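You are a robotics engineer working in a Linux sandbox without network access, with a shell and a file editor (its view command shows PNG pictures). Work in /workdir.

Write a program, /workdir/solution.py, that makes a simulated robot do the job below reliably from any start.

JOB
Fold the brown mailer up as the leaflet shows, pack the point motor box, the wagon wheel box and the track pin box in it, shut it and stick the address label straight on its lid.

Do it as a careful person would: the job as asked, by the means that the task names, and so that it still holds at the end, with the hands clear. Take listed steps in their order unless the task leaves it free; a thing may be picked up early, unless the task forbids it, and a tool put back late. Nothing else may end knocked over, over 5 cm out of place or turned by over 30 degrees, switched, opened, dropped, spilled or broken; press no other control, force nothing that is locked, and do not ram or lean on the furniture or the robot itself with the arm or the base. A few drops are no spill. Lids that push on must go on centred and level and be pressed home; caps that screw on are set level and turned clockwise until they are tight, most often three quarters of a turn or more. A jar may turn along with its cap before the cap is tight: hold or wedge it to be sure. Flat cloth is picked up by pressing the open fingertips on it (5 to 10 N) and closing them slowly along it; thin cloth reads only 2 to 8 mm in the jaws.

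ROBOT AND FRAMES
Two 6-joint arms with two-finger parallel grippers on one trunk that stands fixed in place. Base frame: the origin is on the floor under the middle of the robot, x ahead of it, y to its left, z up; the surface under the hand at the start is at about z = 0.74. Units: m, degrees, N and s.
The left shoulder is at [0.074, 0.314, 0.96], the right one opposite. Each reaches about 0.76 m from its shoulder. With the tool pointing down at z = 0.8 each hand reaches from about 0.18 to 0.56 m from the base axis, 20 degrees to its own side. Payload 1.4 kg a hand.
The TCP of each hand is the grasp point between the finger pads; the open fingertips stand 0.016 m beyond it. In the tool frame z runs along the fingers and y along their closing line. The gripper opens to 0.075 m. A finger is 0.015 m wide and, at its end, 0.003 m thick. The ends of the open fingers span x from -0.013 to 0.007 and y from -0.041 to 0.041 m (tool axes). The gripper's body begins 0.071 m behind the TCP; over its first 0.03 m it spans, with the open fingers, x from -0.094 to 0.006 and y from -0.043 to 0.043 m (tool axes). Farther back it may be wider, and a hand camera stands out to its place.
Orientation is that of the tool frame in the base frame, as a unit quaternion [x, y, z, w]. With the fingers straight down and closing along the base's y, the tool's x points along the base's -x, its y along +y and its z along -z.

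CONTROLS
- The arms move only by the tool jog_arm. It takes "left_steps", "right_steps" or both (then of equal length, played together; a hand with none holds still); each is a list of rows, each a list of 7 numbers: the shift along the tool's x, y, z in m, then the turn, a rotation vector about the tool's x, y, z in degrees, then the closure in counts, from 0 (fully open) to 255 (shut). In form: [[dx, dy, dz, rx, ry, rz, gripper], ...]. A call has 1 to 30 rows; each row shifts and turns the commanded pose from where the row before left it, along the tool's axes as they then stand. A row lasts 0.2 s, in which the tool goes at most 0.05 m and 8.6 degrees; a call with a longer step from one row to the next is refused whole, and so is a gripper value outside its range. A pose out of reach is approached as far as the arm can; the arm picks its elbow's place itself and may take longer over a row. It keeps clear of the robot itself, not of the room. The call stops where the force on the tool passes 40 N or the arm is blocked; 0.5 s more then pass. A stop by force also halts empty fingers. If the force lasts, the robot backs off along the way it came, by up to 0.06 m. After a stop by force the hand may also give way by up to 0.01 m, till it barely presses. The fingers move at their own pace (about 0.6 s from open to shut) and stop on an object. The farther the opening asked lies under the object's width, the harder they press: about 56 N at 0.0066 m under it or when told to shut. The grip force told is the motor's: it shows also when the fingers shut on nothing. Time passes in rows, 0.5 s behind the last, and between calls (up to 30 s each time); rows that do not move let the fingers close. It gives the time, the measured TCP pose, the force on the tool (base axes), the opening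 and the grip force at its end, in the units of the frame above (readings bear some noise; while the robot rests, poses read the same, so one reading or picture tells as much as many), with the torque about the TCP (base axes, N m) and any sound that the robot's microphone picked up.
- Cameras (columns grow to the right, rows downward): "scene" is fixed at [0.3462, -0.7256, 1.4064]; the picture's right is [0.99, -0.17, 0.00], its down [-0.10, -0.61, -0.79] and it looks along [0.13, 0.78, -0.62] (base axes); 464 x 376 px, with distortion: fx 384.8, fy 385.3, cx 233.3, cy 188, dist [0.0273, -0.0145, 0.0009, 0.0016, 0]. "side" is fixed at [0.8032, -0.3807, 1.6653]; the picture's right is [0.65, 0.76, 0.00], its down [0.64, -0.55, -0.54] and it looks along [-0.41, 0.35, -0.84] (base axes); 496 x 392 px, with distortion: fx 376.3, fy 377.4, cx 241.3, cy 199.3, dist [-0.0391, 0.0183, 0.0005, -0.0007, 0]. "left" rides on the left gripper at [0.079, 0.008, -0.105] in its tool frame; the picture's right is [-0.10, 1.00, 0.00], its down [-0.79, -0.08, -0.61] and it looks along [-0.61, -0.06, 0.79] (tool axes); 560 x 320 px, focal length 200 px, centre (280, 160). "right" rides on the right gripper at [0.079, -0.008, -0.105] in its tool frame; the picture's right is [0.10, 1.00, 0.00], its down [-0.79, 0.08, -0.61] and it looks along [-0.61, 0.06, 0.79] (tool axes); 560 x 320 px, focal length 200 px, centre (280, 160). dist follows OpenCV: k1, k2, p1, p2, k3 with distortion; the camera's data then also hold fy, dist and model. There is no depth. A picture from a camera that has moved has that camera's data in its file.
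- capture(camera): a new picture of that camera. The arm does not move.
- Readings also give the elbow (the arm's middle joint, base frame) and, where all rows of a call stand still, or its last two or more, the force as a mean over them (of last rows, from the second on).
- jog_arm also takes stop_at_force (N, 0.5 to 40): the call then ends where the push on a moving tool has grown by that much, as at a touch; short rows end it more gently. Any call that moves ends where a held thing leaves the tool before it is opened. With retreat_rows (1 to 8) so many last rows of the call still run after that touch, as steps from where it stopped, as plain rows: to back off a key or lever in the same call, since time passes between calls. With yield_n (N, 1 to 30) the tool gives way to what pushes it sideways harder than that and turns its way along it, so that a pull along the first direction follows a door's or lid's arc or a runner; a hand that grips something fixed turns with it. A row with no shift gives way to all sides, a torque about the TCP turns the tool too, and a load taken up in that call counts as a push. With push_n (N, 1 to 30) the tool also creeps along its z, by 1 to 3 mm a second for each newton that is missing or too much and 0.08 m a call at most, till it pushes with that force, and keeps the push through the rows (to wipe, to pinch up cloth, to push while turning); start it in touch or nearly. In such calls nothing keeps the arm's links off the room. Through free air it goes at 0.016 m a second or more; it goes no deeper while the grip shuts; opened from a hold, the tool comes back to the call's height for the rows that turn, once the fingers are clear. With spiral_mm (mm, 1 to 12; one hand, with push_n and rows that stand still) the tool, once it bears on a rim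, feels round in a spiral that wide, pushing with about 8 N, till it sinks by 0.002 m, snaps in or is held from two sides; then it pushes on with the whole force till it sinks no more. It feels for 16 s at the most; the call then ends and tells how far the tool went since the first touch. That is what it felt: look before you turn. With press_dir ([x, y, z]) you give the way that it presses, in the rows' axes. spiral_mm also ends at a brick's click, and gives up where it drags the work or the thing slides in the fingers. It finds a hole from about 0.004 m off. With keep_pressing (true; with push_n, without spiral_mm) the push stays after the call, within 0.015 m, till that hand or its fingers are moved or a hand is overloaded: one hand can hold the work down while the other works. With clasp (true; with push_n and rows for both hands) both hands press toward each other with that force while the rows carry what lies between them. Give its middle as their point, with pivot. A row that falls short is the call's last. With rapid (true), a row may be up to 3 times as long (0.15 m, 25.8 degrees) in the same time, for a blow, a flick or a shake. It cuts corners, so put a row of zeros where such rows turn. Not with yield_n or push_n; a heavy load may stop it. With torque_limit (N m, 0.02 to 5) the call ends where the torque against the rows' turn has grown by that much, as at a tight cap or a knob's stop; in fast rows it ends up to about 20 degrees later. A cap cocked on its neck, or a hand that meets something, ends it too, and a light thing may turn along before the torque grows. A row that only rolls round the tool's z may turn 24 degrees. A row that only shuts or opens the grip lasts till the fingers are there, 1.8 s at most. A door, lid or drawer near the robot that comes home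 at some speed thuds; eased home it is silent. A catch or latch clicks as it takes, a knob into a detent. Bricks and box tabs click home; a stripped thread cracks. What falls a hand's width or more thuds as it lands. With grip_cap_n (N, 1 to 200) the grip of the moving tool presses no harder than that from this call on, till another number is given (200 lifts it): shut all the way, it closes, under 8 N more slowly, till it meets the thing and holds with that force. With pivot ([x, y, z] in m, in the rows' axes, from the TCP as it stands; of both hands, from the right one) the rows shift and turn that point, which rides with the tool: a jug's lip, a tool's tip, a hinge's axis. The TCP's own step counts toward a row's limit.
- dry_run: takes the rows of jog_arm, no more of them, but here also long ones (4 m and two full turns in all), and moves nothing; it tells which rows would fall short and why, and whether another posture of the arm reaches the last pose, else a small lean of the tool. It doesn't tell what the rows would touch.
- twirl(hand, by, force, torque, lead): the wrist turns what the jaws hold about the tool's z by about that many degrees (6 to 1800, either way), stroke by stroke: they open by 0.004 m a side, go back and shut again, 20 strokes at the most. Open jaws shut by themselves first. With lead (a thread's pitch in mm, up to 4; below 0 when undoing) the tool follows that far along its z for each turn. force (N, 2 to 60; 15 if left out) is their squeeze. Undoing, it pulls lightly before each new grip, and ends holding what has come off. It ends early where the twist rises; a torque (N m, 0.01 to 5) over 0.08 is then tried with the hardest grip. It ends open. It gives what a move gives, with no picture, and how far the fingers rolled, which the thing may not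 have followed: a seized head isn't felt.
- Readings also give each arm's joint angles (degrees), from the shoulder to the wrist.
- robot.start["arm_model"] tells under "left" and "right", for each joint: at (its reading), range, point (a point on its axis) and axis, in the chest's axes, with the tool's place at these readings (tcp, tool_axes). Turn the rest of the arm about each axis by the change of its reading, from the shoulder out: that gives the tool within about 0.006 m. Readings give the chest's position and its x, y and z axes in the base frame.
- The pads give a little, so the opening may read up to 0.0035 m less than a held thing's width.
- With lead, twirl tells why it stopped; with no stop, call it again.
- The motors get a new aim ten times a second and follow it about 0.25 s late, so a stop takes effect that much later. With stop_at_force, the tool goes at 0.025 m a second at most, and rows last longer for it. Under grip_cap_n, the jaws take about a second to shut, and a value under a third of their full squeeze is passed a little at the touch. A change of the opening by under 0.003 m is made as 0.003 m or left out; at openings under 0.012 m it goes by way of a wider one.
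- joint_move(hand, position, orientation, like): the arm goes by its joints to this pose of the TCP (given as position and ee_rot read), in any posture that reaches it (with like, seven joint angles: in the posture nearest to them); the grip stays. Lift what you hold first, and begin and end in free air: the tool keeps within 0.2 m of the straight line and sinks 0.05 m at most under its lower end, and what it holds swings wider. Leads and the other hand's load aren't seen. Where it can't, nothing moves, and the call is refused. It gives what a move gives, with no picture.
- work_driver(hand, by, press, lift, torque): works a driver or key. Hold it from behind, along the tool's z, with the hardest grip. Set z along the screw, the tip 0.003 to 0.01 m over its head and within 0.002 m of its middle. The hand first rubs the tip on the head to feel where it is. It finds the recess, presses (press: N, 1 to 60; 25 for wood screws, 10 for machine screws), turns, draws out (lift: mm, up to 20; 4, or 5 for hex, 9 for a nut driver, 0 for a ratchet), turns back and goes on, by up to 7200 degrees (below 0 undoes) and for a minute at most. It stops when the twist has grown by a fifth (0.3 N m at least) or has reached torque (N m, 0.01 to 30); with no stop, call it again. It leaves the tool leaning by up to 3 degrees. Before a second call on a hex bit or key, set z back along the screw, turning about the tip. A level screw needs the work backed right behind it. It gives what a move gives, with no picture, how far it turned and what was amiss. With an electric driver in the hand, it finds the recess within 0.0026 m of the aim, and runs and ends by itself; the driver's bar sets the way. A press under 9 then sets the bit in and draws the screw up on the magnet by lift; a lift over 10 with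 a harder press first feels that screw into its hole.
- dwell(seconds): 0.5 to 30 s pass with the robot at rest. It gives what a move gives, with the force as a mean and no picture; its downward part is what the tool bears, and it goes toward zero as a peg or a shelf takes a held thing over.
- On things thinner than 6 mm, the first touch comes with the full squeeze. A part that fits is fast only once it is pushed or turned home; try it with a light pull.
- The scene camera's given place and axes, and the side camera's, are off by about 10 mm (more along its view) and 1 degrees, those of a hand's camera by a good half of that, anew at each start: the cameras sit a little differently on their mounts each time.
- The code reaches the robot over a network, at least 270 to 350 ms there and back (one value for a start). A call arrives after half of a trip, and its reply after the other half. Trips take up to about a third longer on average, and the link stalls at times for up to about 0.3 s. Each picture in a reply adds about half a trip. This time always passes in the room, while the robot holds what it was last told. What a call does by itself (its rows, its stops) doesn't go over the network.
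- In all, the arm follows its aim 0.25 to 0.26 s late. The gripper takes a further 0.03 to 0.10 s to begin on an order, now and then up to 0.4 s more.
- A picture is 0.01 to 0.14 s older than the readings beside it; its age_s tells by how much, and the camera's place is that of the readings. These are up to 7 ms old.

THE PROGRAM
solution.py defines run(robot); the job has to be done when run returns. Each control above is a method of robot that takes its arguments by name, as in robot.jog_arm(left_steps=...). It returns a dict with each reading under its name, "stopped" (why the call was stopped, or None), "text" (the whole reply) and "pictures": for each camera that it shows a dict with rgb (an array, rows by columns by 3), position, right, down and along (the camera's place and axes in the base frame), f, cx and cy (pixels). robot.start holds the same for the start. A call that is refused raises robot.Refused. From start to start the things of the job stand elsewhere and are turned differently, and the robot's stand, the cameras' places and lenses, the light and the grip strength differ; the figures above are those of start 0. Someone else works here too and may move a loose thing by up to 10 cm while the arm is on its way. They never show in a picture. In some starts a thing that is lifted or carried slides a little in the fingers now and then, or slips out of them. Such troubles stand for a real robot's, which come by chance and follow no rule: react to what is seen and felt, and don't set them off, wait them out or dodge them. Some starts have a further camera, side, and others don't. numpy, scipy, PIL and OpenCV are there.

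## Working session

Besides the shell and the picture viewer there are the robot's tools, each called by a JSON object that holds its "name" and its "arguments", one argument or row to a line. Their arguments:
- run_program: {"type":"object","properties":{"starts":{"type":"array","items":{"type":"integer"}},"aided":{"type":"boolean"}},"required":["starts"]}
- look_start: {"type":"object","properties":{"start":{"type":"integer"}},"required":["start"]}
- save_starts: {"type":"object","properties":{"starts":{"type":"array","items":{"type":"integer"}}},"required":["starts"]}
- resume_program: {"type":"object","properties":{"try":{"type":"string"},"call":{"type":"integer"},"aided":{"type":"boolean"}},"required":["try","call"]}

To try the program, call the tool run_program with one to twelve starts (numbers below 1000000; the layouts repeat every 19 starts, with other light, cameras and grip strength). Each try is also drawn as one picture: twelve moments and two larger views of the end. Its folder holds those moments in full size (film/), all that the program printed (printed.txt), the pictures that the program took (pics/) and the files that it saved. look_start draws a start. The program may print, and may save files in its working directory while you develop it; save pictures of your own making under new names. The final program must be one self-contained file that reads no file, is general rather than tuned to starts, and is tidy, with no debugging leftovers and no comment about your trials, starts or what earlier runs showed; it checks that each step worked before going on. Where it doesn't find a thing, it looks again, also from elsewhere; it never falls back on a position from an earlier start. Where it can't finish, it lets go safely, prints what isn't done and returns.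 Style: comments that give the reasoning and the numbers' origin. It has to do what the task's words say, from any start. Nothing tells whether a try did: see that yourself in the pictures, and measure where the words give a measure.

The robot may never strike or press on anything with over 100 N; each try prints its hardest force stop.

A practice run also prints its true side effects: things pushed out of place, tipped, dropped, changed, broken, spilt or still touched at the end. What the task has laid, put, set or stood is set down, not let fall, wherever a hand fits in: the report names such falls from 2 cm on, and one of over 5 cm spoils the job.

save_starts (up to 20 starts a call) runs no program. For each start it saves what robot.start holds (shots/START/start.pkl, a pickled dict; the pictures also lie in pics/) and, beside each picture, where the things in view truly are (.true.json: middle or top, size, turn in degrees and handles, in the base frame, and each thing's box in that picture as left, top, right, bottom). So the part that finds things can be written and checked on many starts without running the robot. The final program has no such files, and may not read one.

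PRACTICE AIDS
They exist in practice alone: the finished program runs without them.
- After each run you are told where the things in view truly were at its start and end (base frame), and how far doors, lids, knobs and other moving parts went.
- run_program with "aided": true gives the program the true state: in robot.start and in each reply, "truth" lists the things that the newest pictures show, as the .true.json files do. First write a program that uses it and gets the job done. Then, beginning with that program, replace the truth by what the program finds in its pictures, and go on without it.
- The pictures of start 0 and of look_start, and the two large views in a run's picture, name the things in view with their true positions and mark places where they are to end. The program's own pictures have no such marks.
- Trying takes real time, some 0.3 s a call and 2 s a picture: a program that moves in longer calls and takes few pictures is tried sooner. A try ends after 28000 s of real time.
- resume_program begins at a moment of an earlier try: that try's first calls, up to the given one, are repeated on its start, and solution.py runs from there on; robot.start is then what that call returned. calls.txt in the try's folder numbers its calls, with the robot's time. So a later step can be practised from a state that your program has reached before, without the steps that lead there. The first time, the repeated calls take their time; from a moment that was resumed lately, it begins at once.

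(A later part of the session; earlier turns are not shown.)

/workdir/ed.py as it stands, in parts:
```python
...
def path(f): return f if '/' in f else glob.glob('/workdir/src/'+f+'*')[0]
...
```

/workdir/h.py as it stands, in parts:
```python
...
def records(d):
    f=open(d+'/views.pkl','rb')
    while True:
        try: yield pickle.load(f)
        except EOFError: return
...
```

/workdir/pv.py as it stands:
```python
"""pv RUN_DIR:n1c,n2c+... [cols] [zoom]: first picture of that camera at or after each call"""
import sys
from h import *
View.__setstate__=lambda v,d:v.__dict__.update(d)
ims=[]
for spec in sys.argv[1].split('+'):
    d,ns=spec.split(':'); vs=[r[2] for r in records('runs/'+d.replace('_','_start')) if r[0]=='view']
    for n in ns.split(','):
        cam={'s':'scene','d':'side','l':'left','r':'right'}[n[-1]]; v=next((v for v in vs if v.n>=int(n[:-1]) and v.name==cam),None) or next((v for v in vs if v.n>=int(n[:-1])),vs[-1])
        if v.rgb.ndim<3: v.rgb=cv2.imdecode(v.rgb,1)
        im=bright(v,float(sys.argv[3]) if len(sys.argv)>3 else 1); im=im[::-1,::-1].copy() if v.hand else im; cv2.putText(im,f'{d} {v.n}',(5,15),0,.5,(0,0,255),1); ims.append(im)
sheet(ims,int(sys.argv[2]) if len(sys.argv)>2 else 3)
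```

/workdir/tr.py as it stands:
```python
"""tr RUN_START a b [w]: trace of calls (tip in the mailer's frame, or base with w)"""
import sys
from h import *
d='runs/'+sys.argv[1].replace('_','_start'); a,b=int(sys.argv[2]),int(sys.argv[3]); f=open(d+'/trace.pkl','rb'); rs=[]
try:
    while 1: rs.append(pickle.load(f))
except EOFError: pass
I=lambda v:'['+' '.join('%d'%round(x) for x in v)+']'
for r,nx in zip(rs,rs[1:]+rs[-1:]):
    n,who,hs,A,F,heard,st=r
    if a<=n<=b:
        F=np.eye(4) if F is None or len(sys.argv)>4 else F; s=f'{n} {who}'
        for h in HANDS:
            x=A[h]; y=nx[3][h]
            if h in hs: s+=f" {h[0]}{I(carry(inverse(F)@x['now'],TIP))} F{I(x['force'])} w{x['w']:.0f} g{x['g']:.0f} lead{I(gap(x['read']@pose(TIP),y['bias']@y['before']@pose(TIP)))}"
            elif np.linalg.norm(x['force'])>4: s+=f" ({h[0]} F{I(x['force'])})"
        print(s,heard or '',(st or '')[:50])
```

```bash
cd /workdir && python3 tr.py 109_108 466 560 | cut -c1-200; python3 pv.py 109_108:504l,506l,537l,537s+ 2
```

```text
467 approach:175 stroke:220 (l F[-3 4 16]) r[88 -90 82] F[0 -1 0] w22 g0 lead[0 0 -1 0 1 1]  
468 settle:386 approach:176 (l F[-4 3 16]) r[88 -90 81] F[-2 -1 0] w22 g0 lead[-1 0 -1 0 1 0]  
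469 settle:386 approach:176 (l F[-3 2 15]) r[86 -91 79] F[2 1 0] w22 g0 lead[0 1 1 0 0 0]  
470 settle:386 approach:176 (l F[-3 3 16]) r[87 -90 81] F[-1 -1 0] w22 g0 lead[1 1 1 0 0 0]  
471 stroke:222 hold_back_up:132 (l F[-3 4 16]) r[85 -90 47] F[2 1 0] w22 g0 lead[0 1 0 0 0 0]  
472 settle:386 stroke:223 (l F[-3 3 16]) r[84 -91 45] F[3 2 -1] w22 g0 lead[0 2 1 0 0 0]  
473 settle:386 stroke:223 (l F[-2 3 16]) r[85 -90 46] F[-1 -1 0] w22 g0 lead[-1 2 1 0 0 0]  
474 settle:386 stroke:223 (l F[-3 3 15]) r[85 -90 47] F[-2 -1 0] w22 g0 lead[-3 2 0 0 1 0]  
475 grasp:389 pinch:393 (l F[-3 3 16]) r[85 -89 48] F[-2 -1 1] w2 g59 lead[-2 1 -1 0 1 0]  
476 stroke:226 hold_back_up:132 (l F[-2 3 14]) r[35 -90 50] F[-1 0 3] w2 g59 lead[-1 1 -1 0 0 0]  
477 lift:244 hold_back_up:133 l[-15 148 38] F[1 0 -1] w0 g45 lead[1 -2 2 0 0 0]  
480 hold_back_up:139 fold_sides:231 r[33 -88 49] F[-1 0 3] w2 g59 lead[-1 0 -1 0 0 0]  
483 hold_back_up:139 fold_sides:231 r[33 -88 50] F[0 0 1] w2 g59 lead[-1 0 -1 0 1 1]  
486 hold_back_up:139 fold_sides:231 r[32 -89 49] F[-2 -1 6] w2 g59 lead[-1 0 -1 0 0 1]  
487 travel:133 approach:168 l[-15 247 24] F[0 0 1] w30 g0 lead[0 -3 0 0 0 0]  
489 approach:175 lift_side:40 l[-14 246 23] F[1 0 0] w30 g0 lead[-1 -3 1 0 0 0] (r F[0 -1 4])  
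490 settle:386 approach:176 l[-16 244 22] F[1 1 0] w30 g0 lead[1 -3 2 0 0 0] (r F[0 0 4])  
491 settle:386 approach:176 l[-16 243 24] F[1 0 0] w30 g0 lead[1 -2 3 0 0 0] (r F[-1 0 4])  
492 settle:386 approach:176 l[-16 243 24] F[0 -1 -1] w30 g0 lead[2 -1 3 0 0 0] (r F[-1 0 4])  
493 lift_side:41 fold_side:180 r[32 -92 49] F[0 0 6] w2 g59 lead[-2 -1 -2 1 1 0]  
494 lift_side:42 fold_side:180 l[-14 222 31] F[1 2 0] w30 g0 lead[1 -4 3 -1 0 0] (r F[-1 -1 5])  
495 lift_side:43 fold_side:180 r[31 -87 50] F[-1 -2 1] w2 g59 lead[-1 0 -2 -1 0 0]  
496 lift_side:44 fold_side:180 l[-15 203 58] F[-1 3 0] w30 g1 lead[1 -7 6 -1 0 0]  
497 grasp:389 pinch:393 l[-14 199 60] F[0 1 0] w2 g58 lead[1 -3 4 -1 0 0]  
498 lift_side:46 fold_side:180 l[-16 89 135] F[0 3 4] w2 g59 lead[1 -12 0 -2 0 -3] (r F[-1 -2 5])  
499 lift_side:47 fold_side:180 l[-17 165 110] F[1 1 1] w2 g59 lead[3 -3 3 -1 -1 -1]  
500 grasp:389 release:251 l[-16 164 110] F[1 0 0] w25 g0 lead[1 -3 2 -1 0 0]  
501 release:252 lift_side:49 l[-28 174 141] F[-1 0 -2] w25 g0 lead[0 -1 2 0 0 0]  
505 travel:133 approach:168 l[-13 232 36] F[1 1 1] w45 g0 lead[0 -3 2 -1 0 0]  
507 approach:175 roll_side:86 l[-14 232 36] F[0 1 -2] w45 g0 lead[1 -2 2 0 0 0]  
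508 settle:386 approach:176 l[-12 230 38] F[0 1 -1] w45 g0 lead[1 -2 2 0 0 0]  
509 roll_side:87 fold_side:184 l[-11 60 48] F[-1 1 2] w70 g0 lead[-2 -1 -1 1 0 0]  
510 roll_side:89 fold_side:184 l[-11 70 22] F[-1 0 2] w44 g0 lead[-3 1 -1 1 0 0]  
511 roll_side:90 fold_side:184 l[-10 87 17] F[2 0 2] w10 g11 lead[0 0 0 0 0 0]  stopped in row 6 (left hand): the held thing left 
512 roll_side:90 fold_side:184 l[-11 88 17] F[0 -1 2] w10 g9 lead[-2 2 -1 0 1 0]  
513 grasp:389 roll_side:91 l[-11 88 16] F[0 0 1] w8 g38 lead[-3 2 -1 0 1 0]  
514 grasp:389 roll_side:93 l[-10 88 16] F[0 -1 0] w16 g1 lead[-3 2 -1 0 1 0]  
515 seat_wall:154 fold_side:186 l[10 94 26] F[1 0 -2] w16 g1 lead[4 -4 4 -1 -2 0]  
516 settle:386 seat_wall:155 l[11 93 28] F[-2 2 -3] w16 g2 lead[7 -7 7 -2 -2 0]  
517 settle:386 seat_wall:155 l[13 92 30] F[0 2 -4] w16 g2 lead[8 -9 8 -3 -2 0]  
518 grasp:389 seat_wall:156 l[13 92 30] F[-1 1 0] w12 g7 lead[8 -9 8 -3 -2 0]  
519 seat_wall:157 fold_side:186 l[15 88 22] F[-3 2 6] w12 g5 lead[6 -6 4 -2 -2 1]  
520 bear:350 seat_wall:158 l[16 89 21] F[-5 4 11] w10 g11 lead[6 -7 2 -3 -2 2] (r F[4 -1 -1])  
521 grasp:389 seat_wall:164 l[16 89 21] F[-4 4 9] w9 g34 lead[5 -6 2 -3 -2 2] (r F[4 -2 -2])  
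522 seat_wall:162 fold_side:186 l[16 89 21] F[-7 6 16] w9 g33 lead[5 -7 1 -3 -2 2] (r F[4 -3 -2])  
523 seat_wall:162 fold_side:186 l[16 89 21] F[-7 5 16] w9 g33 lead[5 -7 0 -3 -2 2] (r F[4 -2 0])  
524 seat_wall:162 fold_side:186 l[17 89 20] F[-10 5 24] w9 g33 lead[5 -7 0 -3 -2 2] (r F[5 -2 -1])  
525 grasp:389 seat_wall:164 l[17 89 20] F[-10 6 23] w9 g33 lead[5 -7 0 -3 -1 3] (r F[5 -3 -2])  
526 grasp:389 seat_wall:164 l[17 88 20] F[-9 7 22] w9 g33 lead[5 -6 0 -3 -1 3] (r F[5 -3 -2])  
527 seat_wall:162 fold_side:186 l[17 88 20] F[-11 9 26] w9 g33 lead[5 -6 -1 -4 -1 3] (r F[4 -3 -4])  
528 seat_wall:162 fold_side:186 l[17 88 20] F[-10 8 25] w9 g33 lead[5 -6 -2 -4 -1 3] (r F[6 -4 -4])  
529 seat_wall:162 fold_side:186 l[17 89 18] F[-12 8 31] w9 g33 lead[5 -6 -2 -4 -1 3] (r F[6 -3 -3])  
530 grasp:389 seat_wall:164 l[17 88 19] F[-12 8 32] w9 g41 lead[5 -6 -3 -4 -1 3] (r F[5 -3 -3])  
531 grasp:389 seat_wall:164 l[17 88 19] F[-10 8 31] w9 g41 lead[5 -6 -3 -4 -1 3] (r F[4 -3 -3])  
532 grasp:389 seat_wall:164 l[17 88 19] F[-10 8 30] w9 g40 lead[4 -6 -3 -4 -1 3] (r F[5 -3 -3])  
533 seat_wall:166 fold_side:186 l[18 88 30] F[0 0 -2] w24 g1 lead[3 -5 5 -2 -1 0]  
534 seat_wall:167 fold_side:186 l[18 87 38] F[-1 0 -1] w31 g1 lead[3 -4 4 -1 -1 0]  
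535 seat_wall:167 fold_side:186 l[18 86 109] F[1 0 0] w31 g0 lead[1 -1 1 0 0 0]  
538 travel:133 approach:168 l[-23 150 77] F[0 1 1] w64 g0 lead[-1 0 1 -1 0 0]  
541 approach:175 roll_side:84 l[-24 149 76] F[0 1 -1] w64 g0 lead[1 1 2 0 0 0]  
542 settle:386 approach:176 l[-22 150 78] F[0 -2 -2] w64 g0 lead[-1 0 1 0 0 0]  
543 settle:386 approach:176 l[-24 150 77] F[1 0 0] w64 g0 lead[0 1 2 0 0 0]  
544 settle:386 approach:176 l[-24 151 77] F[-1 -1 0] w64 g0 lead[0 0 2 0 0 0]  
545 roll_side:87 fold_side:184 l[-14 65 46] F[2 1 0] w70 g0 lead[0 -3 1 -1 0 0]  
546 roll_side:89 fold_side:184 l[-12 64 41] F[-1 -2 12] w61 g56 lead[0 0 0 0 0 0]  stopped in row 4 (left hand): the force on the too
547 let_go:263 fold_side:199 l[-13 66 38] F[0 0 3] w74 g0 lead[1 -2 4 -1 0 0]  
548 let_go:270 fold_side:199 l[-33 74 73] F[0 1 -1] w74 g0 lead[4 -3 7 -1 -1 0]  
549 travel:133 park:162 l[-68 377 206] F[1 0 -1] w74 g0 lead[2 -2 4 -1 -1 0]  
552 travel:133 approach:168 l[-25 150 76] F[0 1 0] w64 g0 lead[2 -4 5 -1 0 0]  
554 approach:175 roll_side:84 l[-27 149 75] F[0 -1 -1] w64 g0 lead[4 -4 6 -1 -1 0]  
555 settle:386 approach:176 l[-24 145 80] F[1 0 -1] w64 g0 lead[4 -3 6 -1 -1 0]  
556 settle:386 approach:176 l[-23 145 82] F[0 -1 -1] w64 g0 lead[4 -2 5 -1 0 0]  
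557 settle:386 approach:176 l[-22 145 81] F[-1 -1 1] w64 g0 lead[3 -2 5 -1 0 0]  
558 roll_side:87 fold_side:184 l[-10 65 43] F[2 0 0] w71 g1 lead[1 -6 8 -2 0 0]  
559 roll_side:89 fold_side:184 l[-8 64 39] F[-4 2 15] w62 g56 lead[0 0 0 0 0 0]  stopped in row 4 (left hand): the force on the too
560 let_go:263 fold_side:199 l[-10 66 35] F[-1 0 4] w74 g0 lead[1 -3 4 -1 -1 0]  Traceback (most recent call last):
  File "/workdir/pv.py", line 7, in <module>
    d,ns=spec.split(':'); vs=[r[2] for r in records('runs/'+d.replace('_','_start')) if r[0]=='view']
    ^^^^
ValueError: not enough values to unpack (expected 2, got 1)
```

```bash
cd /workdir && cat pv.py; python3 pv.py 109_108:504l,506l,537l,537s,503s,551s 3; cat t73.py
```

```text
"""pv RUN_DIR:n1c,n2c+... [cols] [zoom]: first picture of that camera at or after each call"""
import sys
from h import *
View.__setstate__=lambda v,d:v.__dict__.update(d)
ims=[]
for spec in sys.argv[1].split('+'):
    d,ns=spec.split(':'); vs=[r[2] for r in records('runs/'+d.replace('_','_start')) if r[0]=='view']
    for n in ns.split(','):
        cam={'s':'scene','d':'side','l':'left','r':'right'}[n[-1]]; v=next((v for v in vs if v.n>=int(n[:-1]) and v.name==cam),None) or next((v for v in vs if v.n>=int(n[:-1])),vs[-1])
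        if v.rgb.ndim<3: v.rgb=cv2.imdecode(v.rgb,1)
        im=bright(v,float(sys.argv[3]) if len(sys.argv)>3 else 1); im=im[::-1,::-1].copy() if v.hand else im; cv2.putText(im,f'{d} {v.n}',(5,15),0,.5,(0,0,255),1); ims.append(im)
sheet(ims,int(sys.argv[2]) if len(sys.argv)>2 else 3)
from h import *
d='runs/'+sys.argv[1].replace('_','_start'); a,b=int(sys.argv[2]),int(sys.argv[3]); names=sys.argv[4:]
for r in records(d):
    if r[0]=='view' and a<=r[1]<=b:
        T=r[3]; print(r[1],r[2].name,[(n,T[n].get('now')) for n in names if n in T and T[n]['n']==r[1]],end='; ')
```

View /workdir/v/a.png

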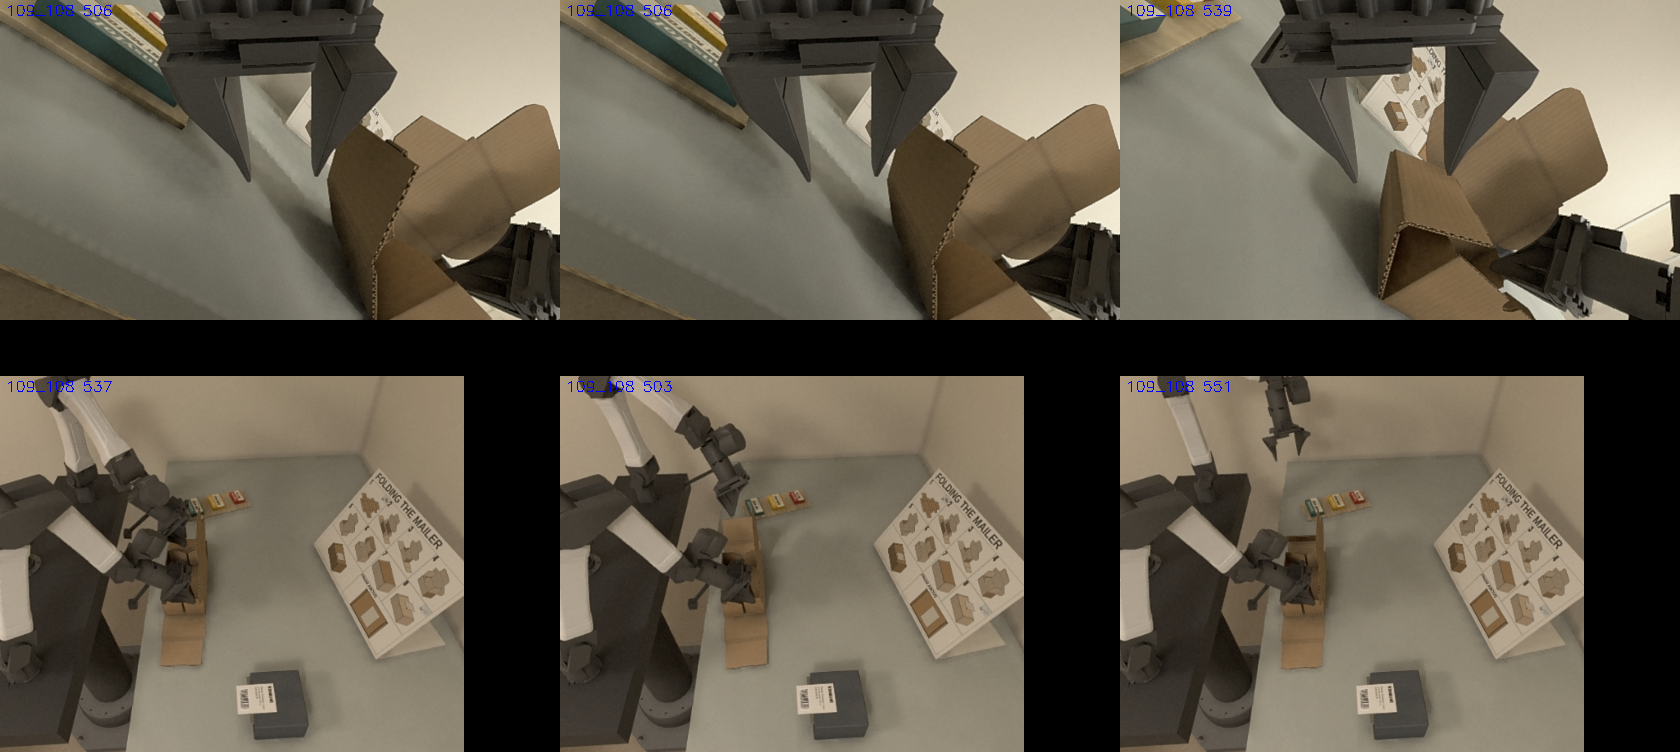

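```bash
cd /workdir && cat > t90.py <<'E'
from h import *
d='runs/'+sys.argv[1].replace('_','_start'); a,b=int(sys.argv[2]),int(sys.argv[3])
last=None
for r in records(d):
    if r[0]=='view' and a<=r[1]<=b:
        T=r[3]
        s=' '.join(f"{''.join(w[0] for w in n.split())}={T[n].get('now'):.0f}{'' if T[n]['n']==r[1] else '?'}" for n in T if isinstance(T[n],dict) and T[n].get('now') is not None)
        if s!=last: print(r[1],r[2].name,s)
        last=s
E
python3 t90.py 109_108 380 552 | cut -c1-250; cat src/c_mailer.py
```

```text
389 right fw=149 rfe=-28 row=-0 rwt=1 lfe=-28 riw=0 rbe=89 bw=34 low=-0? lwt=1? liw=0? lbe=92 llw=0? l=-1? rlw=0 tf=-0?
396 left fw=93 rfe=-37 row=-0 rwt=1 lfe=-37 riw=0 rbe=89 bw=34 low=-0? lwt=1? liw=0? lbe=92? llw=0? l=-1 rlw=0 tf=-0?
398 side fw=93 rfe=-37 row=-0 rwt=1 lfe=-37? riw=0 rbe=89 bw=34 low=-0? lwt=1? liw=0? lbe=92 llw=0? l=-1 rlw=0 tf=-0?
403 left fw=93 rfe=-37 row=-0 rwt=1? lfe=-37 riw=0? rbe=89 bw=34 low=0 lwt=0 liw=0 lbe=92 llw=0? l=-1? rlw=0? tf=-0?
415 scene fw=91 rfe=-37 row=0 rwt=1? lfe=-37 riw=0? rbe=89 bw=34 low=0 lwt=0 liw=0? lbe=92 llw=0? l=-1 rlw=0? tf=-0?
418 right fw=91 rfe=-37 row=0 rwt=1 lfe=-37? riw=0 rbe=89 bw=34 low=0? lwt=0? liw=0? lbe=92 llw=0? l=-1 rlw=0 tf=-0?
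423 left fw=91 rfe=-37 row=-0 rwt=1 lfe=-37 riw=0 rbe=89 bw=34? low=-0 lwt=0 liw=0 lbe=92? llw=0? l=-1? rlw=0? tf=-0?
435 left fw=92 rfe=-37 row=-0 rwt=1 lfe=89 riw=0 rbe=89 bw=34? low=0 lwt=0 liw=0? lbe=92 llw=0? l=-1? rlw=0? tf=-0?
440 left fw=92? rfe=-37 row=-0 rwt=1 lfe=89 riw=0 rbe=89 bw=34? low=0 lwt=0 liw=0 lbe=92 llw=0? l=-1? rlw=0? tf=-0?
452 right fw=92 rfe=-37 row=-0 rwt=1 lfe=89 riw=0 rbe=89? bw=34? low=-0 lwt=2 liw=0 lbe=92 llw=0? l=-1? rlw=0? tf=-0?
462 right fw=92 rfe=90 row=0 rwt=1 lfe=89 riw=0? rbe=89 bw=34? low=-0 lwt=2 liw=0 lbe=92 llw=0? l=-1? rlw=0? tf=-0?
466 right fw=92? rfe=90 row=0? rwt=1? lfe=89 riw=0? rbe=89 bw=34 low=-0 lwt=2 liw=0 lbe=92 llw=0? l=-1 rlw=0 tf=-0?
478 scene fw=92? rfe=90 row=0 rwt=1? lfe=89 riw=0? rbe=90 bw=90 low=0 lwt=1 liw=0 lbe=92 llw=0? l=-1? rlw=0 tf=-0?
481 scene fw=92? rfe=90 row=0 rwt=1? lfe=89 riw=0? rbe=90 bw=92 low=-0 lwt=1 liw=0 lbe=92 llw=0? l=-1? rlw=0 tf=-0?
484 scene fw=92? rfe=90 row=0 rwt=1? lfe=89 riw=0? rbe=91 bw=92 low=0 lwt=1 liw=0 lbe=92 llw=0? l=-1? rlw=0 tf=-0?
488 left fw=92 rfe=90 row=0 rwt=1 lfe=89? riw=0? rbe=91 bw=92 low=0? lwt=1 liw=0 lbe=92? llw=0? l=-1 rlw=0 tf=-0?
502 left fw=92? rfe=89 row=1 rwt=1 lfe=89? riw=0? rbe=94 bw=91 low=0? lwt=9 liw=11 lbe=92? llw=0 l=-1 rlw=0 tf=-0?
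506 left fw=92 rfe=89 row=1 rwt=1 lfe=89? riw=0? rbe=94 bw=91 low=0? lwt=9 liw=11 lbe=92? llw=0? l=-1 rlw=0 tf=-0?
536 left fw=92? rfe=89 row=1 rwt=1? lfe=89 riw=0? rbe=89 bw=91? low=52 lwt=34 liw=70 lbe=89 llw=-1 l=-1? rlw=0 tf=-0?
539 left fw=92? rfe=89 row=1 rwt=0 lfe=89 riw=0? rbe=89 bw=91 low=51 lwt=34 liw=70 lbe=89? llw=-1? l=-1? rlw=0 tf=-0?
550 left fw=90 rfe=89 row=0 rwt=0 lfe=89? riw=-0 rbe=91 bw=91 low=51? lwt=34? liw=70? lbe=89? llw=-1? l=-1 rlw=0 tf=-0


# ---------------------------------------------------------------- the mailer

# The mailer's frame lies on the table under the middle of its floor: x runs from the front wall
# to the lid, y to the left. The blank's measures are taken from pictures of it lying flat.
CARD = 3.0
HALF_X, HALF_Y = 56.5, 93.3         # the floor, crease to crease
WALL = 73.2                         # height of a wall, crease to crease
EAR_Y, LID_Y, LID = 90.0, 82.0, 110.0
TOP = 76.0                          # height of the shut lid's upper face
STRIP, INNER = 6.8, 71.0            # the top and the inner leaf of a side wall


def mirrored(half):
    return half + [(x, -y) for x, y in half[::-1]]


def blank():
    """Panels as name: (parent, point on the crease, crease axis, convex outline), parents first.

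    Floor and back wall share a crease that always lies on the table, so both count their angle from the table.
    """
    mid, back, top = CARD / 2, HALF_X + WALL, HALF_Y + WALL
    panels = {"floor": (None, (HALF_X, 0, 0), (0, 1, 0), mirrored([(-HALF_X, HALF_Y), (HALF_X, HALF_Y)])),
              "front": ("floor", (-HALF_X, 0, mid), (0, 1, 0), mirrored([(-129.1, EAR_Y), (-HALF_X, EAR_Y)])),
              "back": (None, (HALF_X, 0, mid), (0, -1, 0), mirrored([(HALF_X, EAR_Y), (back, EAR_Y)])),
              "lid": ("back", (back, 0, mid), (0, -1, 0), mirrored([(back, LID_Y), (back + LID, LID_Y)])),
              "tuck": ("lid", (back + LID, 0, mid), (0, -1, 0),
                       mirrored([(back + LID, 77.4), (290, 77.4), (302.6, 72.3), (307.9, 59.5)]))}
    ear = [(60.5, EAR_Y), (60.5, 142.1), (111.5, 142.1), (126.3, 118), (127.3, EAR_Y)]
    wing = [(133, LID_Y), (138, 100), (151, 121.5), (165, 134.5), (181, 146), (211, 146), (234, LID_Y)]
    for hand, s in SIDE.items():
        for name, parent, y, outline in (
                ("front ear", "front", EAR_Y, [(-x, y) for x, y in ear]),
                ("back ear", "back", EAR_Y, ear),
                ("outer", "floor", HALF_Y, [(-58, HALF_Y), (-58, top), (58, top), (58, HALF_Y)]),
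                ("top", hand + " outer", top, [(-53, top), (-53, top + STRIP), (53, top + STRIP), (53, top)]),
                ("inner", hand + " top", top + STRIP, [(-52.7, top + STRIP), (-51.8, top + STRIP + INNER),
                                                       (51.8, top + STRIP + INNER), (52.7, top + STRIP)]),
                ("wing", "lid", LID_Y, wing)):
            panels[f"{hand} {name}"] = (parent, (0, s * y, mid), (s, 0, 0), [(a, s * b) for a, b in outline])
    # Outlines run anticlockwise, so that an edge's outward normal lies to its right.
    return {n: (p, np.array(c, float), a,
                cv2.convexHull(np.array(o, np.float32))[:, 0].astype(float)) for n, (p, c, a, o) in panels.items()}


PANELS = blank()
CREASES = list(PANELS)
SLABS = {n: Solid([np.array([(*p, z) for p in panel[3] for z in (0, CARD)])]) for n, panel in PANELS.items()}


def unfold(angles):
    """Pose of every panel in the mailer's frame, from a dict of crease angles (flat where none is given)."""
    poses = {}
    for name, (parent, point, axis, _) in PANELS.items():
        poses[name] = poses.get(parent, np.eye(4)) @ about(point, axis, angles.get(name, 0.0))
    return poses
```

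```bash
cd /workdir && cat > t91.py <<'E'
import glob,re,sys,subprocess,os
for d in sorted(glob.glob('runs/09[4578]_start*')+glob.glob('runs/10[89]_start*')+glob.glob('runs/1[1-9]?_start*')):
    if len(sys.argv)>1 and not any(d.startswith('runs/'+a) for a in sys.argv[1:]): continue
    f=d+'/printed.txt'
    if not os.path.exists(f): continue
    L=open(f).read().split('\n')
    a=next((i for i,l in enumerate(L) if l.startswith('CHECK twisted')),None)
    if a is None: continue
    b=next((i for i,l in enumerate(L) if l.startswith('CHECK left')),len(L)); c=next((i for i,l in enumerate(L) if l.startswith('CHECK tray')),len(L))
    hb=[re.search(r'back=\s*(\S+)',l) for l in L[a:b] if 'hold_back_up' in l]
    ck=lambda s:[ ' '.join(re.findall(r'[LR](?:outer|top|inner)=\S+',l)) or '.' for l in s if 'check' in l]
    print(d[5:].replace('_start','_'),[m[1] for m in hb if m],'L',ck(L[a:b]),'R',ck(L[b:c]))
E
python3 t91.py | cut -c1-260
```

```text
(no output)
```

```bash
cd /workdir && cat lg; ls runs/109_start108; cat t80.py | head -20; grep -n "def records" -A12 h.py
```

```text
#!/bin/bash
# lg RUN_START fromtag totag [n]
awk -v a="^CHECK $2 " -v b="^CHECK $3 " '$0~a{p=1} p{print} $0~b{p=0}' runs/${1/_/_start}/log.txt | grep -Ev '^ *[~^]|^  File|^    [a-z_.]+(\(| =|$)|^    (raise|return|yield|for|if|try)|^Traceback|Ltop=90.*ZZZ' | sed -E 's/\. / /g; s/\.\]/]/g; s/  */ /g; s/\[ /[/g; s/ [LR](top|inner)=90\/[0-9]+//g' | cut -c1-${5:-140} | head -${4:-40}
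calls.txt
ck_back.pkl
ck_cal.pkl
ck_ears.pkl
ck_front.pkl
ck_last.pkl
ck_left.pkl
ck_twisted.pkl
film
film.png
log.txt
notes.txt
pics
printed.txt
solution.py
trace.pkl
views.pkl
import re,glob,sys
for run in sys.argv[1:]:
  for f in sorted(glob.glob(f'runs/{run}_start*/log.txt')):
    t=open(f).read()
    if 'CHECK tuck' not in t: continue
    s=t[t.index('CHECK tuck'):]
    if 'CHECK shut' in s: s=s[:s.index('CHECK shut')+70]
    s=re.sub(r'  +',' ',s)
    head=re.search(r'CHECK tuck (\d+).*?\[(.*?)\] *(\S+)',s)
    first=s.split('!!')[0]
    looks=re.findall(r'look \dv \S+ (?:moved\[(.*?)\])?.*?lid=(\d+)/(-?\d+) tuck=(-?\d+)/(-?\d+)',first)
    n=int(f.split('start')[1].split('/')[0])
    print(run,n,'L%d'%(n%19),head[1],head[2],head[3],'|',' '.join(f'{l[2]}/{l[4]}({l[0].split()[-1] if l[0] else 0})' for l in looks[:8]),'| trouble',s.count('!!'),'shut' if 'CHECK shut' in s else 'FAIL', (re.search(r'CHECK shut.*\] *(\S+)',s) or [0,''])[1])
77:def records(d):
78-    f=open(d+'/views.pkl','rb')
79-    while True:
80-        try: yield pickle.load(f)
81-        except EOFError: return
82-def bright(v,k=1): return cv2.resize((255*(v.rgb/255.)**0.75).astype(np.uint8),None,fx=k,fy=k,interpolation=cv2.INTER_CUBIC)
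83-def sheet(ims,cols=2,path='/workdir/v/a.png'):
84-    H,W=max(i.shape[0] for i in ims),max(i.shape[1] for i in ims); ims=[np.pad(i,((0,H-i.shape[0]),(0,W-i.shape[1]),(0,0))) for i in ims]
85-    while len(ims)%cols: ims.append(0*ims[0])
86-    cv2.imwrite(path,np.vstack([np.hstack(ims[i:i+cols]) for i in range(0,len(ims),cols)])[...,::-1])
87-def dbg(v,k=1):
88-    im=bright(v,k)
89-    if hasattr(v,'dbg'):
```

```bash
cd /workdir && sed -i "s#/printed.txt#/log.txt#; s#(\\\\S+)',l)#(\\\\S+)',re.sub(r'= +','=',l))#" t91.py && sed -i "s#L=open(f).read().split#L=re.sub(r'/ +','/',re.sub(r'= +','=',open(f).read())).split#" t91.py && python3 t91.py | sed -E 's/[LR](top|inner)=90\/[0-9]+//g; s/outer=//g' | cut -c1-220
```

```text
094_44 ['89/90'] L ['L90/90  '] R ['  R90/90  ']
094_46 ['92/92', '90/90'] L ['L90/90  '] R ['  R90/90  ']
094_47 ['89/90'] L ['.', 'L90/90  '] R ['  R90/90  ']
094_49 ['89/90'] L ['L90/90  '] R ['  R90/90  ']
094_50 ['92/92', '90/90'] L ['L90/90  '] R ['  R90/90  ']
094_51 ['90/91'] L ['L90/90 Ltop=56/78 Linner=56/102', 'L90/90  '] R ['  R89/90  ']
094_52 ['90/90'] L ['L90/90  '] R ['  R90/90  ']
094_53 ['91/91', '89/90'] L ['L90/90  '] R ['  R90/90  ']
094_54 ['90/90'] L ['L90/90  '] R ['  R90/90  ']
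094_55 ['89/89'] L ['.', 'L90/90  '] R ['  R90/90  ']
094_56 ['90/90'] L ['L90/90 Ltop=56/79 Linner=56/100', 'L90/90  '] R ['  R90/90  ']
095_57 ['90/90'] L ['L90/90  '] R ['  R88/90  ']
095_58 ['90/87'] L ['L90/90  '] R ['  R41 Rtop=8', '  R90/90  ']
095_59 ['90/91'] L ['L90/90  '] R ['  R90/90  ']
095_60 ['90/90'] L ['L90/90  '] R ['  R90/90  ']
095_61 ['89/90'] L ['L90/90  '] R ['  R90/90  ']
095_64 ['90/90'] L ['L91/90  '] R ['  R89/90  ']
095_65 ['90/90', '91/90', '90/89'] L ['L46 Ltop=56/34 Linner=56/71', 'L34', 'L48', 'L48 Ltop=56/4', 'Linner=56/76', 'L92/20 Linner=56/84', 'L92 Linner=56/84'] R ['.', '.', '.', '.', '.', '.', '.', '.', '.']
095_67 ['88/88', '90/90'] L ['L90/90  '] R ['  R90/90  ']
095_72 ['90/89'] L ['L90/90  '] R ['  R90/90  ']
095_73 ['90/90'] L ['L91/90  '] R ['  R36 Rtop=11', '  R90/90  ']
095_74 ['90/90'] L ['L90/90  '] R ['  R90/90  ']
098_77 ['90/91'] L ['L28 Ltop=12/9', 'L90/90  '] R ['  R90/90  ']
098_80 [] L ['.', '.', '.', '.', '.'] R []
098_84 ['90/90'] L ['L26 Ltop=12/10', 'L90/90  '] R ['  R90/90  ']
098_85 ['90/91'] L ['.', 'L91/90  '] R ['  R90/90  ']
098_87 ['89/90'] L ['L91/90  '] R ['  R92/90  ']
098_88 ['89/90'] L ['L89/90  '] R ['  R91/90  ']
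098_89 ['90/90'] L ['L90/90  '] R ['  R90/90  ']
098_90 ['91/90', '90/90'] L ['L90/90  '] R ['  R93 Rinner=56/103', '  R89/90  ']
098_91 ['90/89', '89/90'] L ['.', 'L1/0 Ltop=-0/0', '.', 'L90/90  '] R ['  R90/90  ']
098_92 ['89/90'] L ['L29 Ltop=13/9', 'L91/90  '] R ['  R90/90  ']
098_94 ['90/91'] L ['L89/90  '] R ['  R90/90  ']
108_100 ['91/92', '90/90'] L ['L90/90  '] R ['  R37 Rtop=9', '  R88/90  ']
108_101 ['90/89'] L ['L92/90  '] R ['  R90/90  ']
108_102 ['90/90'] L ['L90/90 Ltop=56/78 Linner=56/101', 'L90/90  '] R ['  R90/90  ']
108_105 ['87/87', '90/88'] L ['L90/90  '] R ['  R90/90  ']
108_112 ['87/87', '90/89'] L ['L93/90  '] R ['  R90/90  ']
108_113 ['90/91'] L ['L90/90  '] R ['  R89/90  ']
108_123 ['87/86', '89/88'] L ['L91/90  '] R ['  R89/90  ']
108_95 ['91/90', '90/90'] L ['L90/90  '] R ['  R90/90  ']
108_96 ['88/87', '89/88'] L ['L91/90  '] R ['  R90/90']
108_97 ['87/87', '90/90'] L ['L90/90  '] R ['  R90/90  ']
108_98 ['90/90'] L ['L90/90  '] R ['  R91/90  ']
108_99 ['90/91'] L ['L90/90  '] R ['  R90/90  ']
109_102 ['88/88', '89/89'] L ['L90/90  '] R ['  R90/90  ']
109_103 ['90/90'] L ['L90/90  '] R ['  R91/90  ']
109_106 ['90/90'] L ['L90/90  '] R ['  R90/90  ']
109_107 ['89/89'] L ['L91/90  '] R ['  R90/90  ']
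109_108 ['87/90', '91/92', '89/92', '88/90', '90/92'] L ['L45/52 Ltop=56/34 Linner=56/70', 'L49', 'L52', 'L49/51 Ltop=56/4 Linner=56/72', 'L93', 'L93'] R ['.', '.', '.', '.', '.', '.', '.', '.', '.']
109_110 ['90/90'] L ['L90 Ltop=56/70 Linner=56/108', 'L90/90  '] R ['  R90/90  ']
109_111 ['91/91', '90/89'] L ['L90/90  '] R ['  R90/90  ']
109_114 ['90/90'] L ['L90/90  '] R ['  R90/90  ']
109_123 ['88/88', '90/89'] L ['L90/90 Ltop=56/78 Linner=56/101', 'L90/90  '] R ['  R90/90  ']
109_96 ['87/87', '90/90'] L ['L90/90  '] R ['  R90/90  ']
109_97 ['88/87', '90/89'] L ['L90/90  '] R ['  R90/90  ']
```

```bash
cd /workdir && cat tr.py; grep -n "CHECK twisted\|CHECK left" runs/095_start65/log.txt; python3 t90.py 095_65 440 520 | cut -c1-200
```

```text
"""tr RUN_START a b [w]: trace of calls (tip in the mailer's frame, or base with w)"""
import sys
from h import *
d='runs/'+sys.argv[1].replace('_','_start'); a,b=int(sys.argv[2]),int(sys.argv[3]); f=open(d+'/trace.pkl','rb'); rs=[]
try:
    while 1: rs.append(pickle.load(f))
except EOFError: pass
I=lambda v:'['+' '.join('%d'%round(x) for x in v)+']'
for r,nx in zip(rs,rs[1:]+rs[-1:]):
    n,who,hs,A,F,heard,st=r
    if a<=n<=b:
        F=np.eye(4) if F is None or len(sys.argv)>4 else F; s=f'{n} {who}'
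        for h in HANDS:
            x=A[h]; y=nx[3][h]
            if h in hs: s+=f" {h[0]}{I(carry(inverse(F)@x['now'],TIP))} F{I(x['force'])} w{x['w']:.0f} g{x['g']:.0f} lead{I(gap(x['read']@pose(TIP),y['bias']@y['before']@pose(TIP)))}"
            elif np.linalg.norm(x['force'])>4: s+=f" ({h[0]} F{I(x['force'])})"
        print(s,heard or '',(st or '')[:50])
45:CHECK twisted 531 1038s cpu58 [371.  -4.] -1
78:CHECK left 803 1766s cpu102 [377. -13.] -5
444 left riw=0 rwt=1 rfe=-37 row=-0 rbe=89 liw=0? lwt=0? lfe=-37 fw=94 low=0? bw=36 lbe=93? llw=0? l=-1 rlw=0 tf=-0?
451 left riw=0? rwt=1? rfe=-37 row=-0 rbe=89 liw=0? lwt=0 lfe=-37 fw=94 low=0 bw=36 lbe=93 llw=0? l=-1 rlw=0? tf=-0?
464 scene riw=0? rwt=1? rfe=-37 row=0 rbe=89 liw=0? lwt=0 lfe=-37 fw=92 low=0 bw=36 lbe=93 llw=0? l=-1 rlw=0? tf=-0?
467 right riw=0 rwt=1 rfe=-37 row=0 rbe=89 liw=0? lwt=0? lfe=-37? fw=92 low=0? bw=36 lbe=93? llw=0? l=-1 rlw=0 tf=-0?
474 left riw=0 rwt=1 rfe=-37 row=-0 rbe=89 liw=0? lwt=0 lfe=-37 fw=92 low=0 bw=36? lbe=93 llw=0? l=-1? rlw=0? tf=-0?
477 right riw=0 rwt=1 rfe=-37 row=-0 rbe=89 liw=0? lwt=0 lfe=-37 fw=92 low=-0 bw=36? lbe=93 llw=0? l=-1? rlw=0? tf=-0?
487 left riw=0 rwt=1 rfe=-37 row=-0 rbe=89 liw=0 lwt=0 lfe=-37? fw=92? low=-0? bw=36? lbe=93? llw=0? l=-1? rlw=0 tf=-0?
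491 right riw=0 rwt=1 rfe=-37 row=-0 rbe=89 liw=0? lwt=0? lfe=-37? fw=81 low=-0? bw=36 lbe=93? llw=0? l=-1 rlw=0 tf=-0?
497 left riw=0 rwt=1 rfe=-37 row=-0 rbe=89 liw=0 lwt=0 lfe=-31 fw=81 low=0 bw=36? lbe=93? llw=0? l=-1? rlw=0? tf=-0?
508 left riw=0 rwt=1 rfe=-37 row=-0 rbe=89 liw=0? lwt=0 lfe=90 fw=82 low=0 bw=36? lbe=93 llw=0? l=-1? rlw=0? tf=-0?
513 left riw=0 rwt=1 rfe=-37 row=-0 rbe=89 liw=0 lwt=0 lfe=90 fw=82? low=0 bw=36? lbe=93 llw=0? l=-1? rlw=0? tf=-0?
519 right riw=0 rwt=1 rfe=-37 row=-0 rbe=89? liw=0 lwt=1 lfe=90 fw=82 low=-0 bw=36? lbe=93 llw=0? l=-1? rlw=0? tf=-0?
```

```bash
cd /workdir && cat src/i_pack.py; ./lg 109_103 motor last 50 200
```

```text
# ---------------------------------------------------------------- packing

CORNER = np.array([8.0, 0.0, 16.0])     # the fingertip's lowest corner when the hand is pitched forward


def box_grips(job, box, base):
    """Ways to carry a box, the plainest first: (pick pose on the box's top, pose in the mailer, width between the jaws).

    The fingers end 2.5 mm above the box's underside, so that it can be set on a wider one.
    """
    length, width, height = box.size
    sides = [(a, length, width) for a in (0, 180)] + [(a, width, length) for a in (90, 270) if length < OPEN - 12]

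    @cache
    def laid(pitch, along, across):
        grips = [(fork((off, 0, 2.5), 0, pitch, 0, CORNER), level(min(48.5 - along / 2, 18), 0, facing, base))
                 for facing in (0, -12) for off in (0, 10, 20, -10) if abs(off) < along / 2 - 9]
        return max(((job.rating("left", [(job.frame @ raised(place @ grip, up), job.mailer) for up in (0, 90 - base)], across + 12,
                                tuple("fingers " + n for n in ("floor", *(b.name for b in job.boxes))), 6), grip, place)
                    for grip, place in grips), key=lambda r: r[0])

    # Jaws that close askew turn the light box straight; that serves where the arm is at full stretch.
    for skew, (yaw, along, across), pitch in product((0, 14, -14, 26, -26), sides, (34, 40, 28, 46, 20)):
        room, grip, place = laid(pitch, along, across)
        if not skew or across < 55:
            yield room, level(0, 0, yaw + skew, -height) @ grip, place, grip, across, min(across + 22 + abs(skew) // 3, OPEN)


def take_box(job, box, base):
    """Pick a box up; returns its place in the mailer and the hand's pose on its underside."""
    rig, arm = job.rig, job.arms["left"]
    for _ in range(5):
        before, rated = box.frame, []
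        for room, key, *rest in box_grips(job, box, base):
            if not rated or room > max(r[0] for r in rated):
                keys = [(raised(box.frame @ key, up), job.mailer) for up in (0, 55)]
                rated.append((min(room, job.rating("left", keys, rest[-1], ("fingers board", "fingers " + box.name), 6)), key, *rest))
                if rated[-1][0] >= 6:
                    break
        room, key, place, grip, across, opening = max(rated, key=lambda r: r[0])
        B_LOG("    grip", round(room), box.name, yaw_of(key) - 180, key[2, 2], across)
        job.travel("left", raised(box.frame @ key, 55), opening)
        job.spot(box, "left")
        if np.linalg.norm(gap(before, box.frame)) < 18:
            break
    rig.go("left", raised(box.frame @ key, 20), slack=12)
    rig.settle("left")
    job.spot(box, "left")
    if np.linalg.norm(gap(arm.now(), raised(box.frame @ key, 20))) > 18:
        raise Trouble("it does not stay where it was seen")
    rig.go("left", raised(box.frame @ key, 7), speed=50, slack=12)
    rig.settle("left")
    under = raised(box.frame @ key, -2.5)       # the open fingertips feel what the box lies on
    rig.touch("left", under, CORNER, 5)
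    rig.go("left", box.frame @ key, speed=25, slack=12)
    rig.pinch("left", across - 5, across + 3, grip_cap_n=15)     # the full squeeze would crush such thin card
    return place, grip, across


def put_box(job, box, place, grip, across):
    rig, arm, height = job.rig, job.arms["left"], box.size[2]
    turned = level(0, 0, 0 if across == box.size[1] else 90, height)
    arm.load, box.frame = (box.solid, inverse(grip) @ turned), None
    rig.go("left", raised(arm.true(arm.aim_q), 45), slack=20)
    job.approach("left", lambda: raised(job.frame @ place @ grip, 95 - place[2, 3]), 0)
    if arm.opening < across - 5:
        raise Trouble("it has slipped out of the fingers")
    # It may have slid in the fingers; the hand's camera shows by how much.
    held = arm.now() @ arm.load[1]
    if box.find([rig.look("left")], held, rise=2):
        B_LOG("    slid", 0, gap(held, box.frame)[[0, 1, 2, 5]], box.quality)
        grip = grip @ inverse(arm.now()) @ pose(np.clip(held[:3, 3] - box.frame[:3, 3], -15, 15)) @ arm.now()
    box.frame = None
    for up, speed in ((86 - place[2, 3], 120), (12, 120), (-1, 30)):
        rig.go("left", raised(job.frame @ place @ grip, up), speed=speed)
        if up > 0:
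            rig.settle("left")
    arm.load, box.frame = None, job.frame @ place @ turned
    rig.grasp("left", min(across + 12, OPEN), grip_cap_n=200)
    rig.go("left", raised(job.frame @ place @ grip, 90 - place[2, 3]))


# The mailer's shade tints everything; its card is 0.2 to 0.6 redder there than the table, and 0.3 to 0.5 less blue.
IN_SHADE = {"point motor box": lambda view: view.red < -0.04,
            "wagon wheel box": lambda view: view.red + view.blue < -0.62,
            "track pin box": lambda view: view.red > 0.72}


def seen_inside(job, box, base):
    """Whether 400 square mm of the box's colour show between the mailer's walls; a packed box shows over 1000."""
    job.approach("left", lambda: job.frame @ tool((-20, 45, 150), (10, -10), -75), OPEN)
    view = job.rig.look("left")
    points = carry(job.frame, block(range(-50, 51, 2), range(-80, 81, 2), [base + box.size[2]]))
    coloured = view.sample(view.pixels(points)[None], np.float32(IN_SHADE[box.name](view)))[0]
    B_LOG("    inside", 0, 4 * coloured @ view.sees(points))
    return 4 * coloured @ view.sees(points) > 400


def pack_box(job, box, base):
    arm = job.arms["left"]

    def inside():
        return (abs(carry(inverse(job.frame), box.frame[:3, 3]) - (0, 0, 40)) < (40, 70, 45)).all()

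    def act():
        if box.frame is None:
            job.spot(box, "left")
        place, grip, across = take_box(job, box, base)
        taken = arm.true(arm.aim_q)
        try:
            put_box(job, box, place, grip, across)
        except Trouble:
            if arm.load and arm.opening > across - 5:       # still in the fingers: it is set back, not dropped
                job.travel("left", raised(taken, 45))
                job.rig.go("left", taken, speed=50, slack=20)
            raise

    def check():
        if box.frame is None or inside():
            if seen_inside(job, box, base):
                return True
            job.spot(box, "left")
        return inside()

    job.insist(f"packing the {box.name}", act, check)
    job.boxes.remove(box)


def pack(job):
    """The hand is too wide to lay the boxes side by side; stacked, the largest lowest, they stay 20 mm under the lid."""
    job.park("right")
    shift_mailer(job, lambda: closing_station(job), move_tray)
    base = CARD
    for box in job.boxes[:]:
        pack_box(job, box, base)
        base += box.size[2]
        B_MARK(job, box.name.split()[1])
CHECK motor 625 1378s cpu59 [453 -10] 0
 grip 6 wagon wheel box 0.0 -0.8 45
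 STOP 638 stopped in row 14 (left hand): the held thing left the tool; the commanded pose is now the measured one
 NOTE 638 heard thud
 !! packing the wagon wheel box: the left arm was stopped on its way: stopped in row 14 (left hand): the held thing left the tool; the commanded pose is now the measured one
[643] approach 1v 0.74/221 e[1 -2 -1]
 inside 0 12.9
 grip 6 wagon wheel box 0.0 -0.8 45
 grip 6 wagon wheel box -26.0 -0.8 45
 !! packing the wagon wheel box: it does not stay where it was seen
 grip 3 wagon wheel box -26.0 -0.8 45
 !! packing the wagon wheel box: it does not stay where it was seen
 grip 3 wagon wheel box -26.0 -0.8 45
 !! packing the wagon wheel box: it does not stay where it was seen
lib.Defeat: packing the wagon wheel box
```

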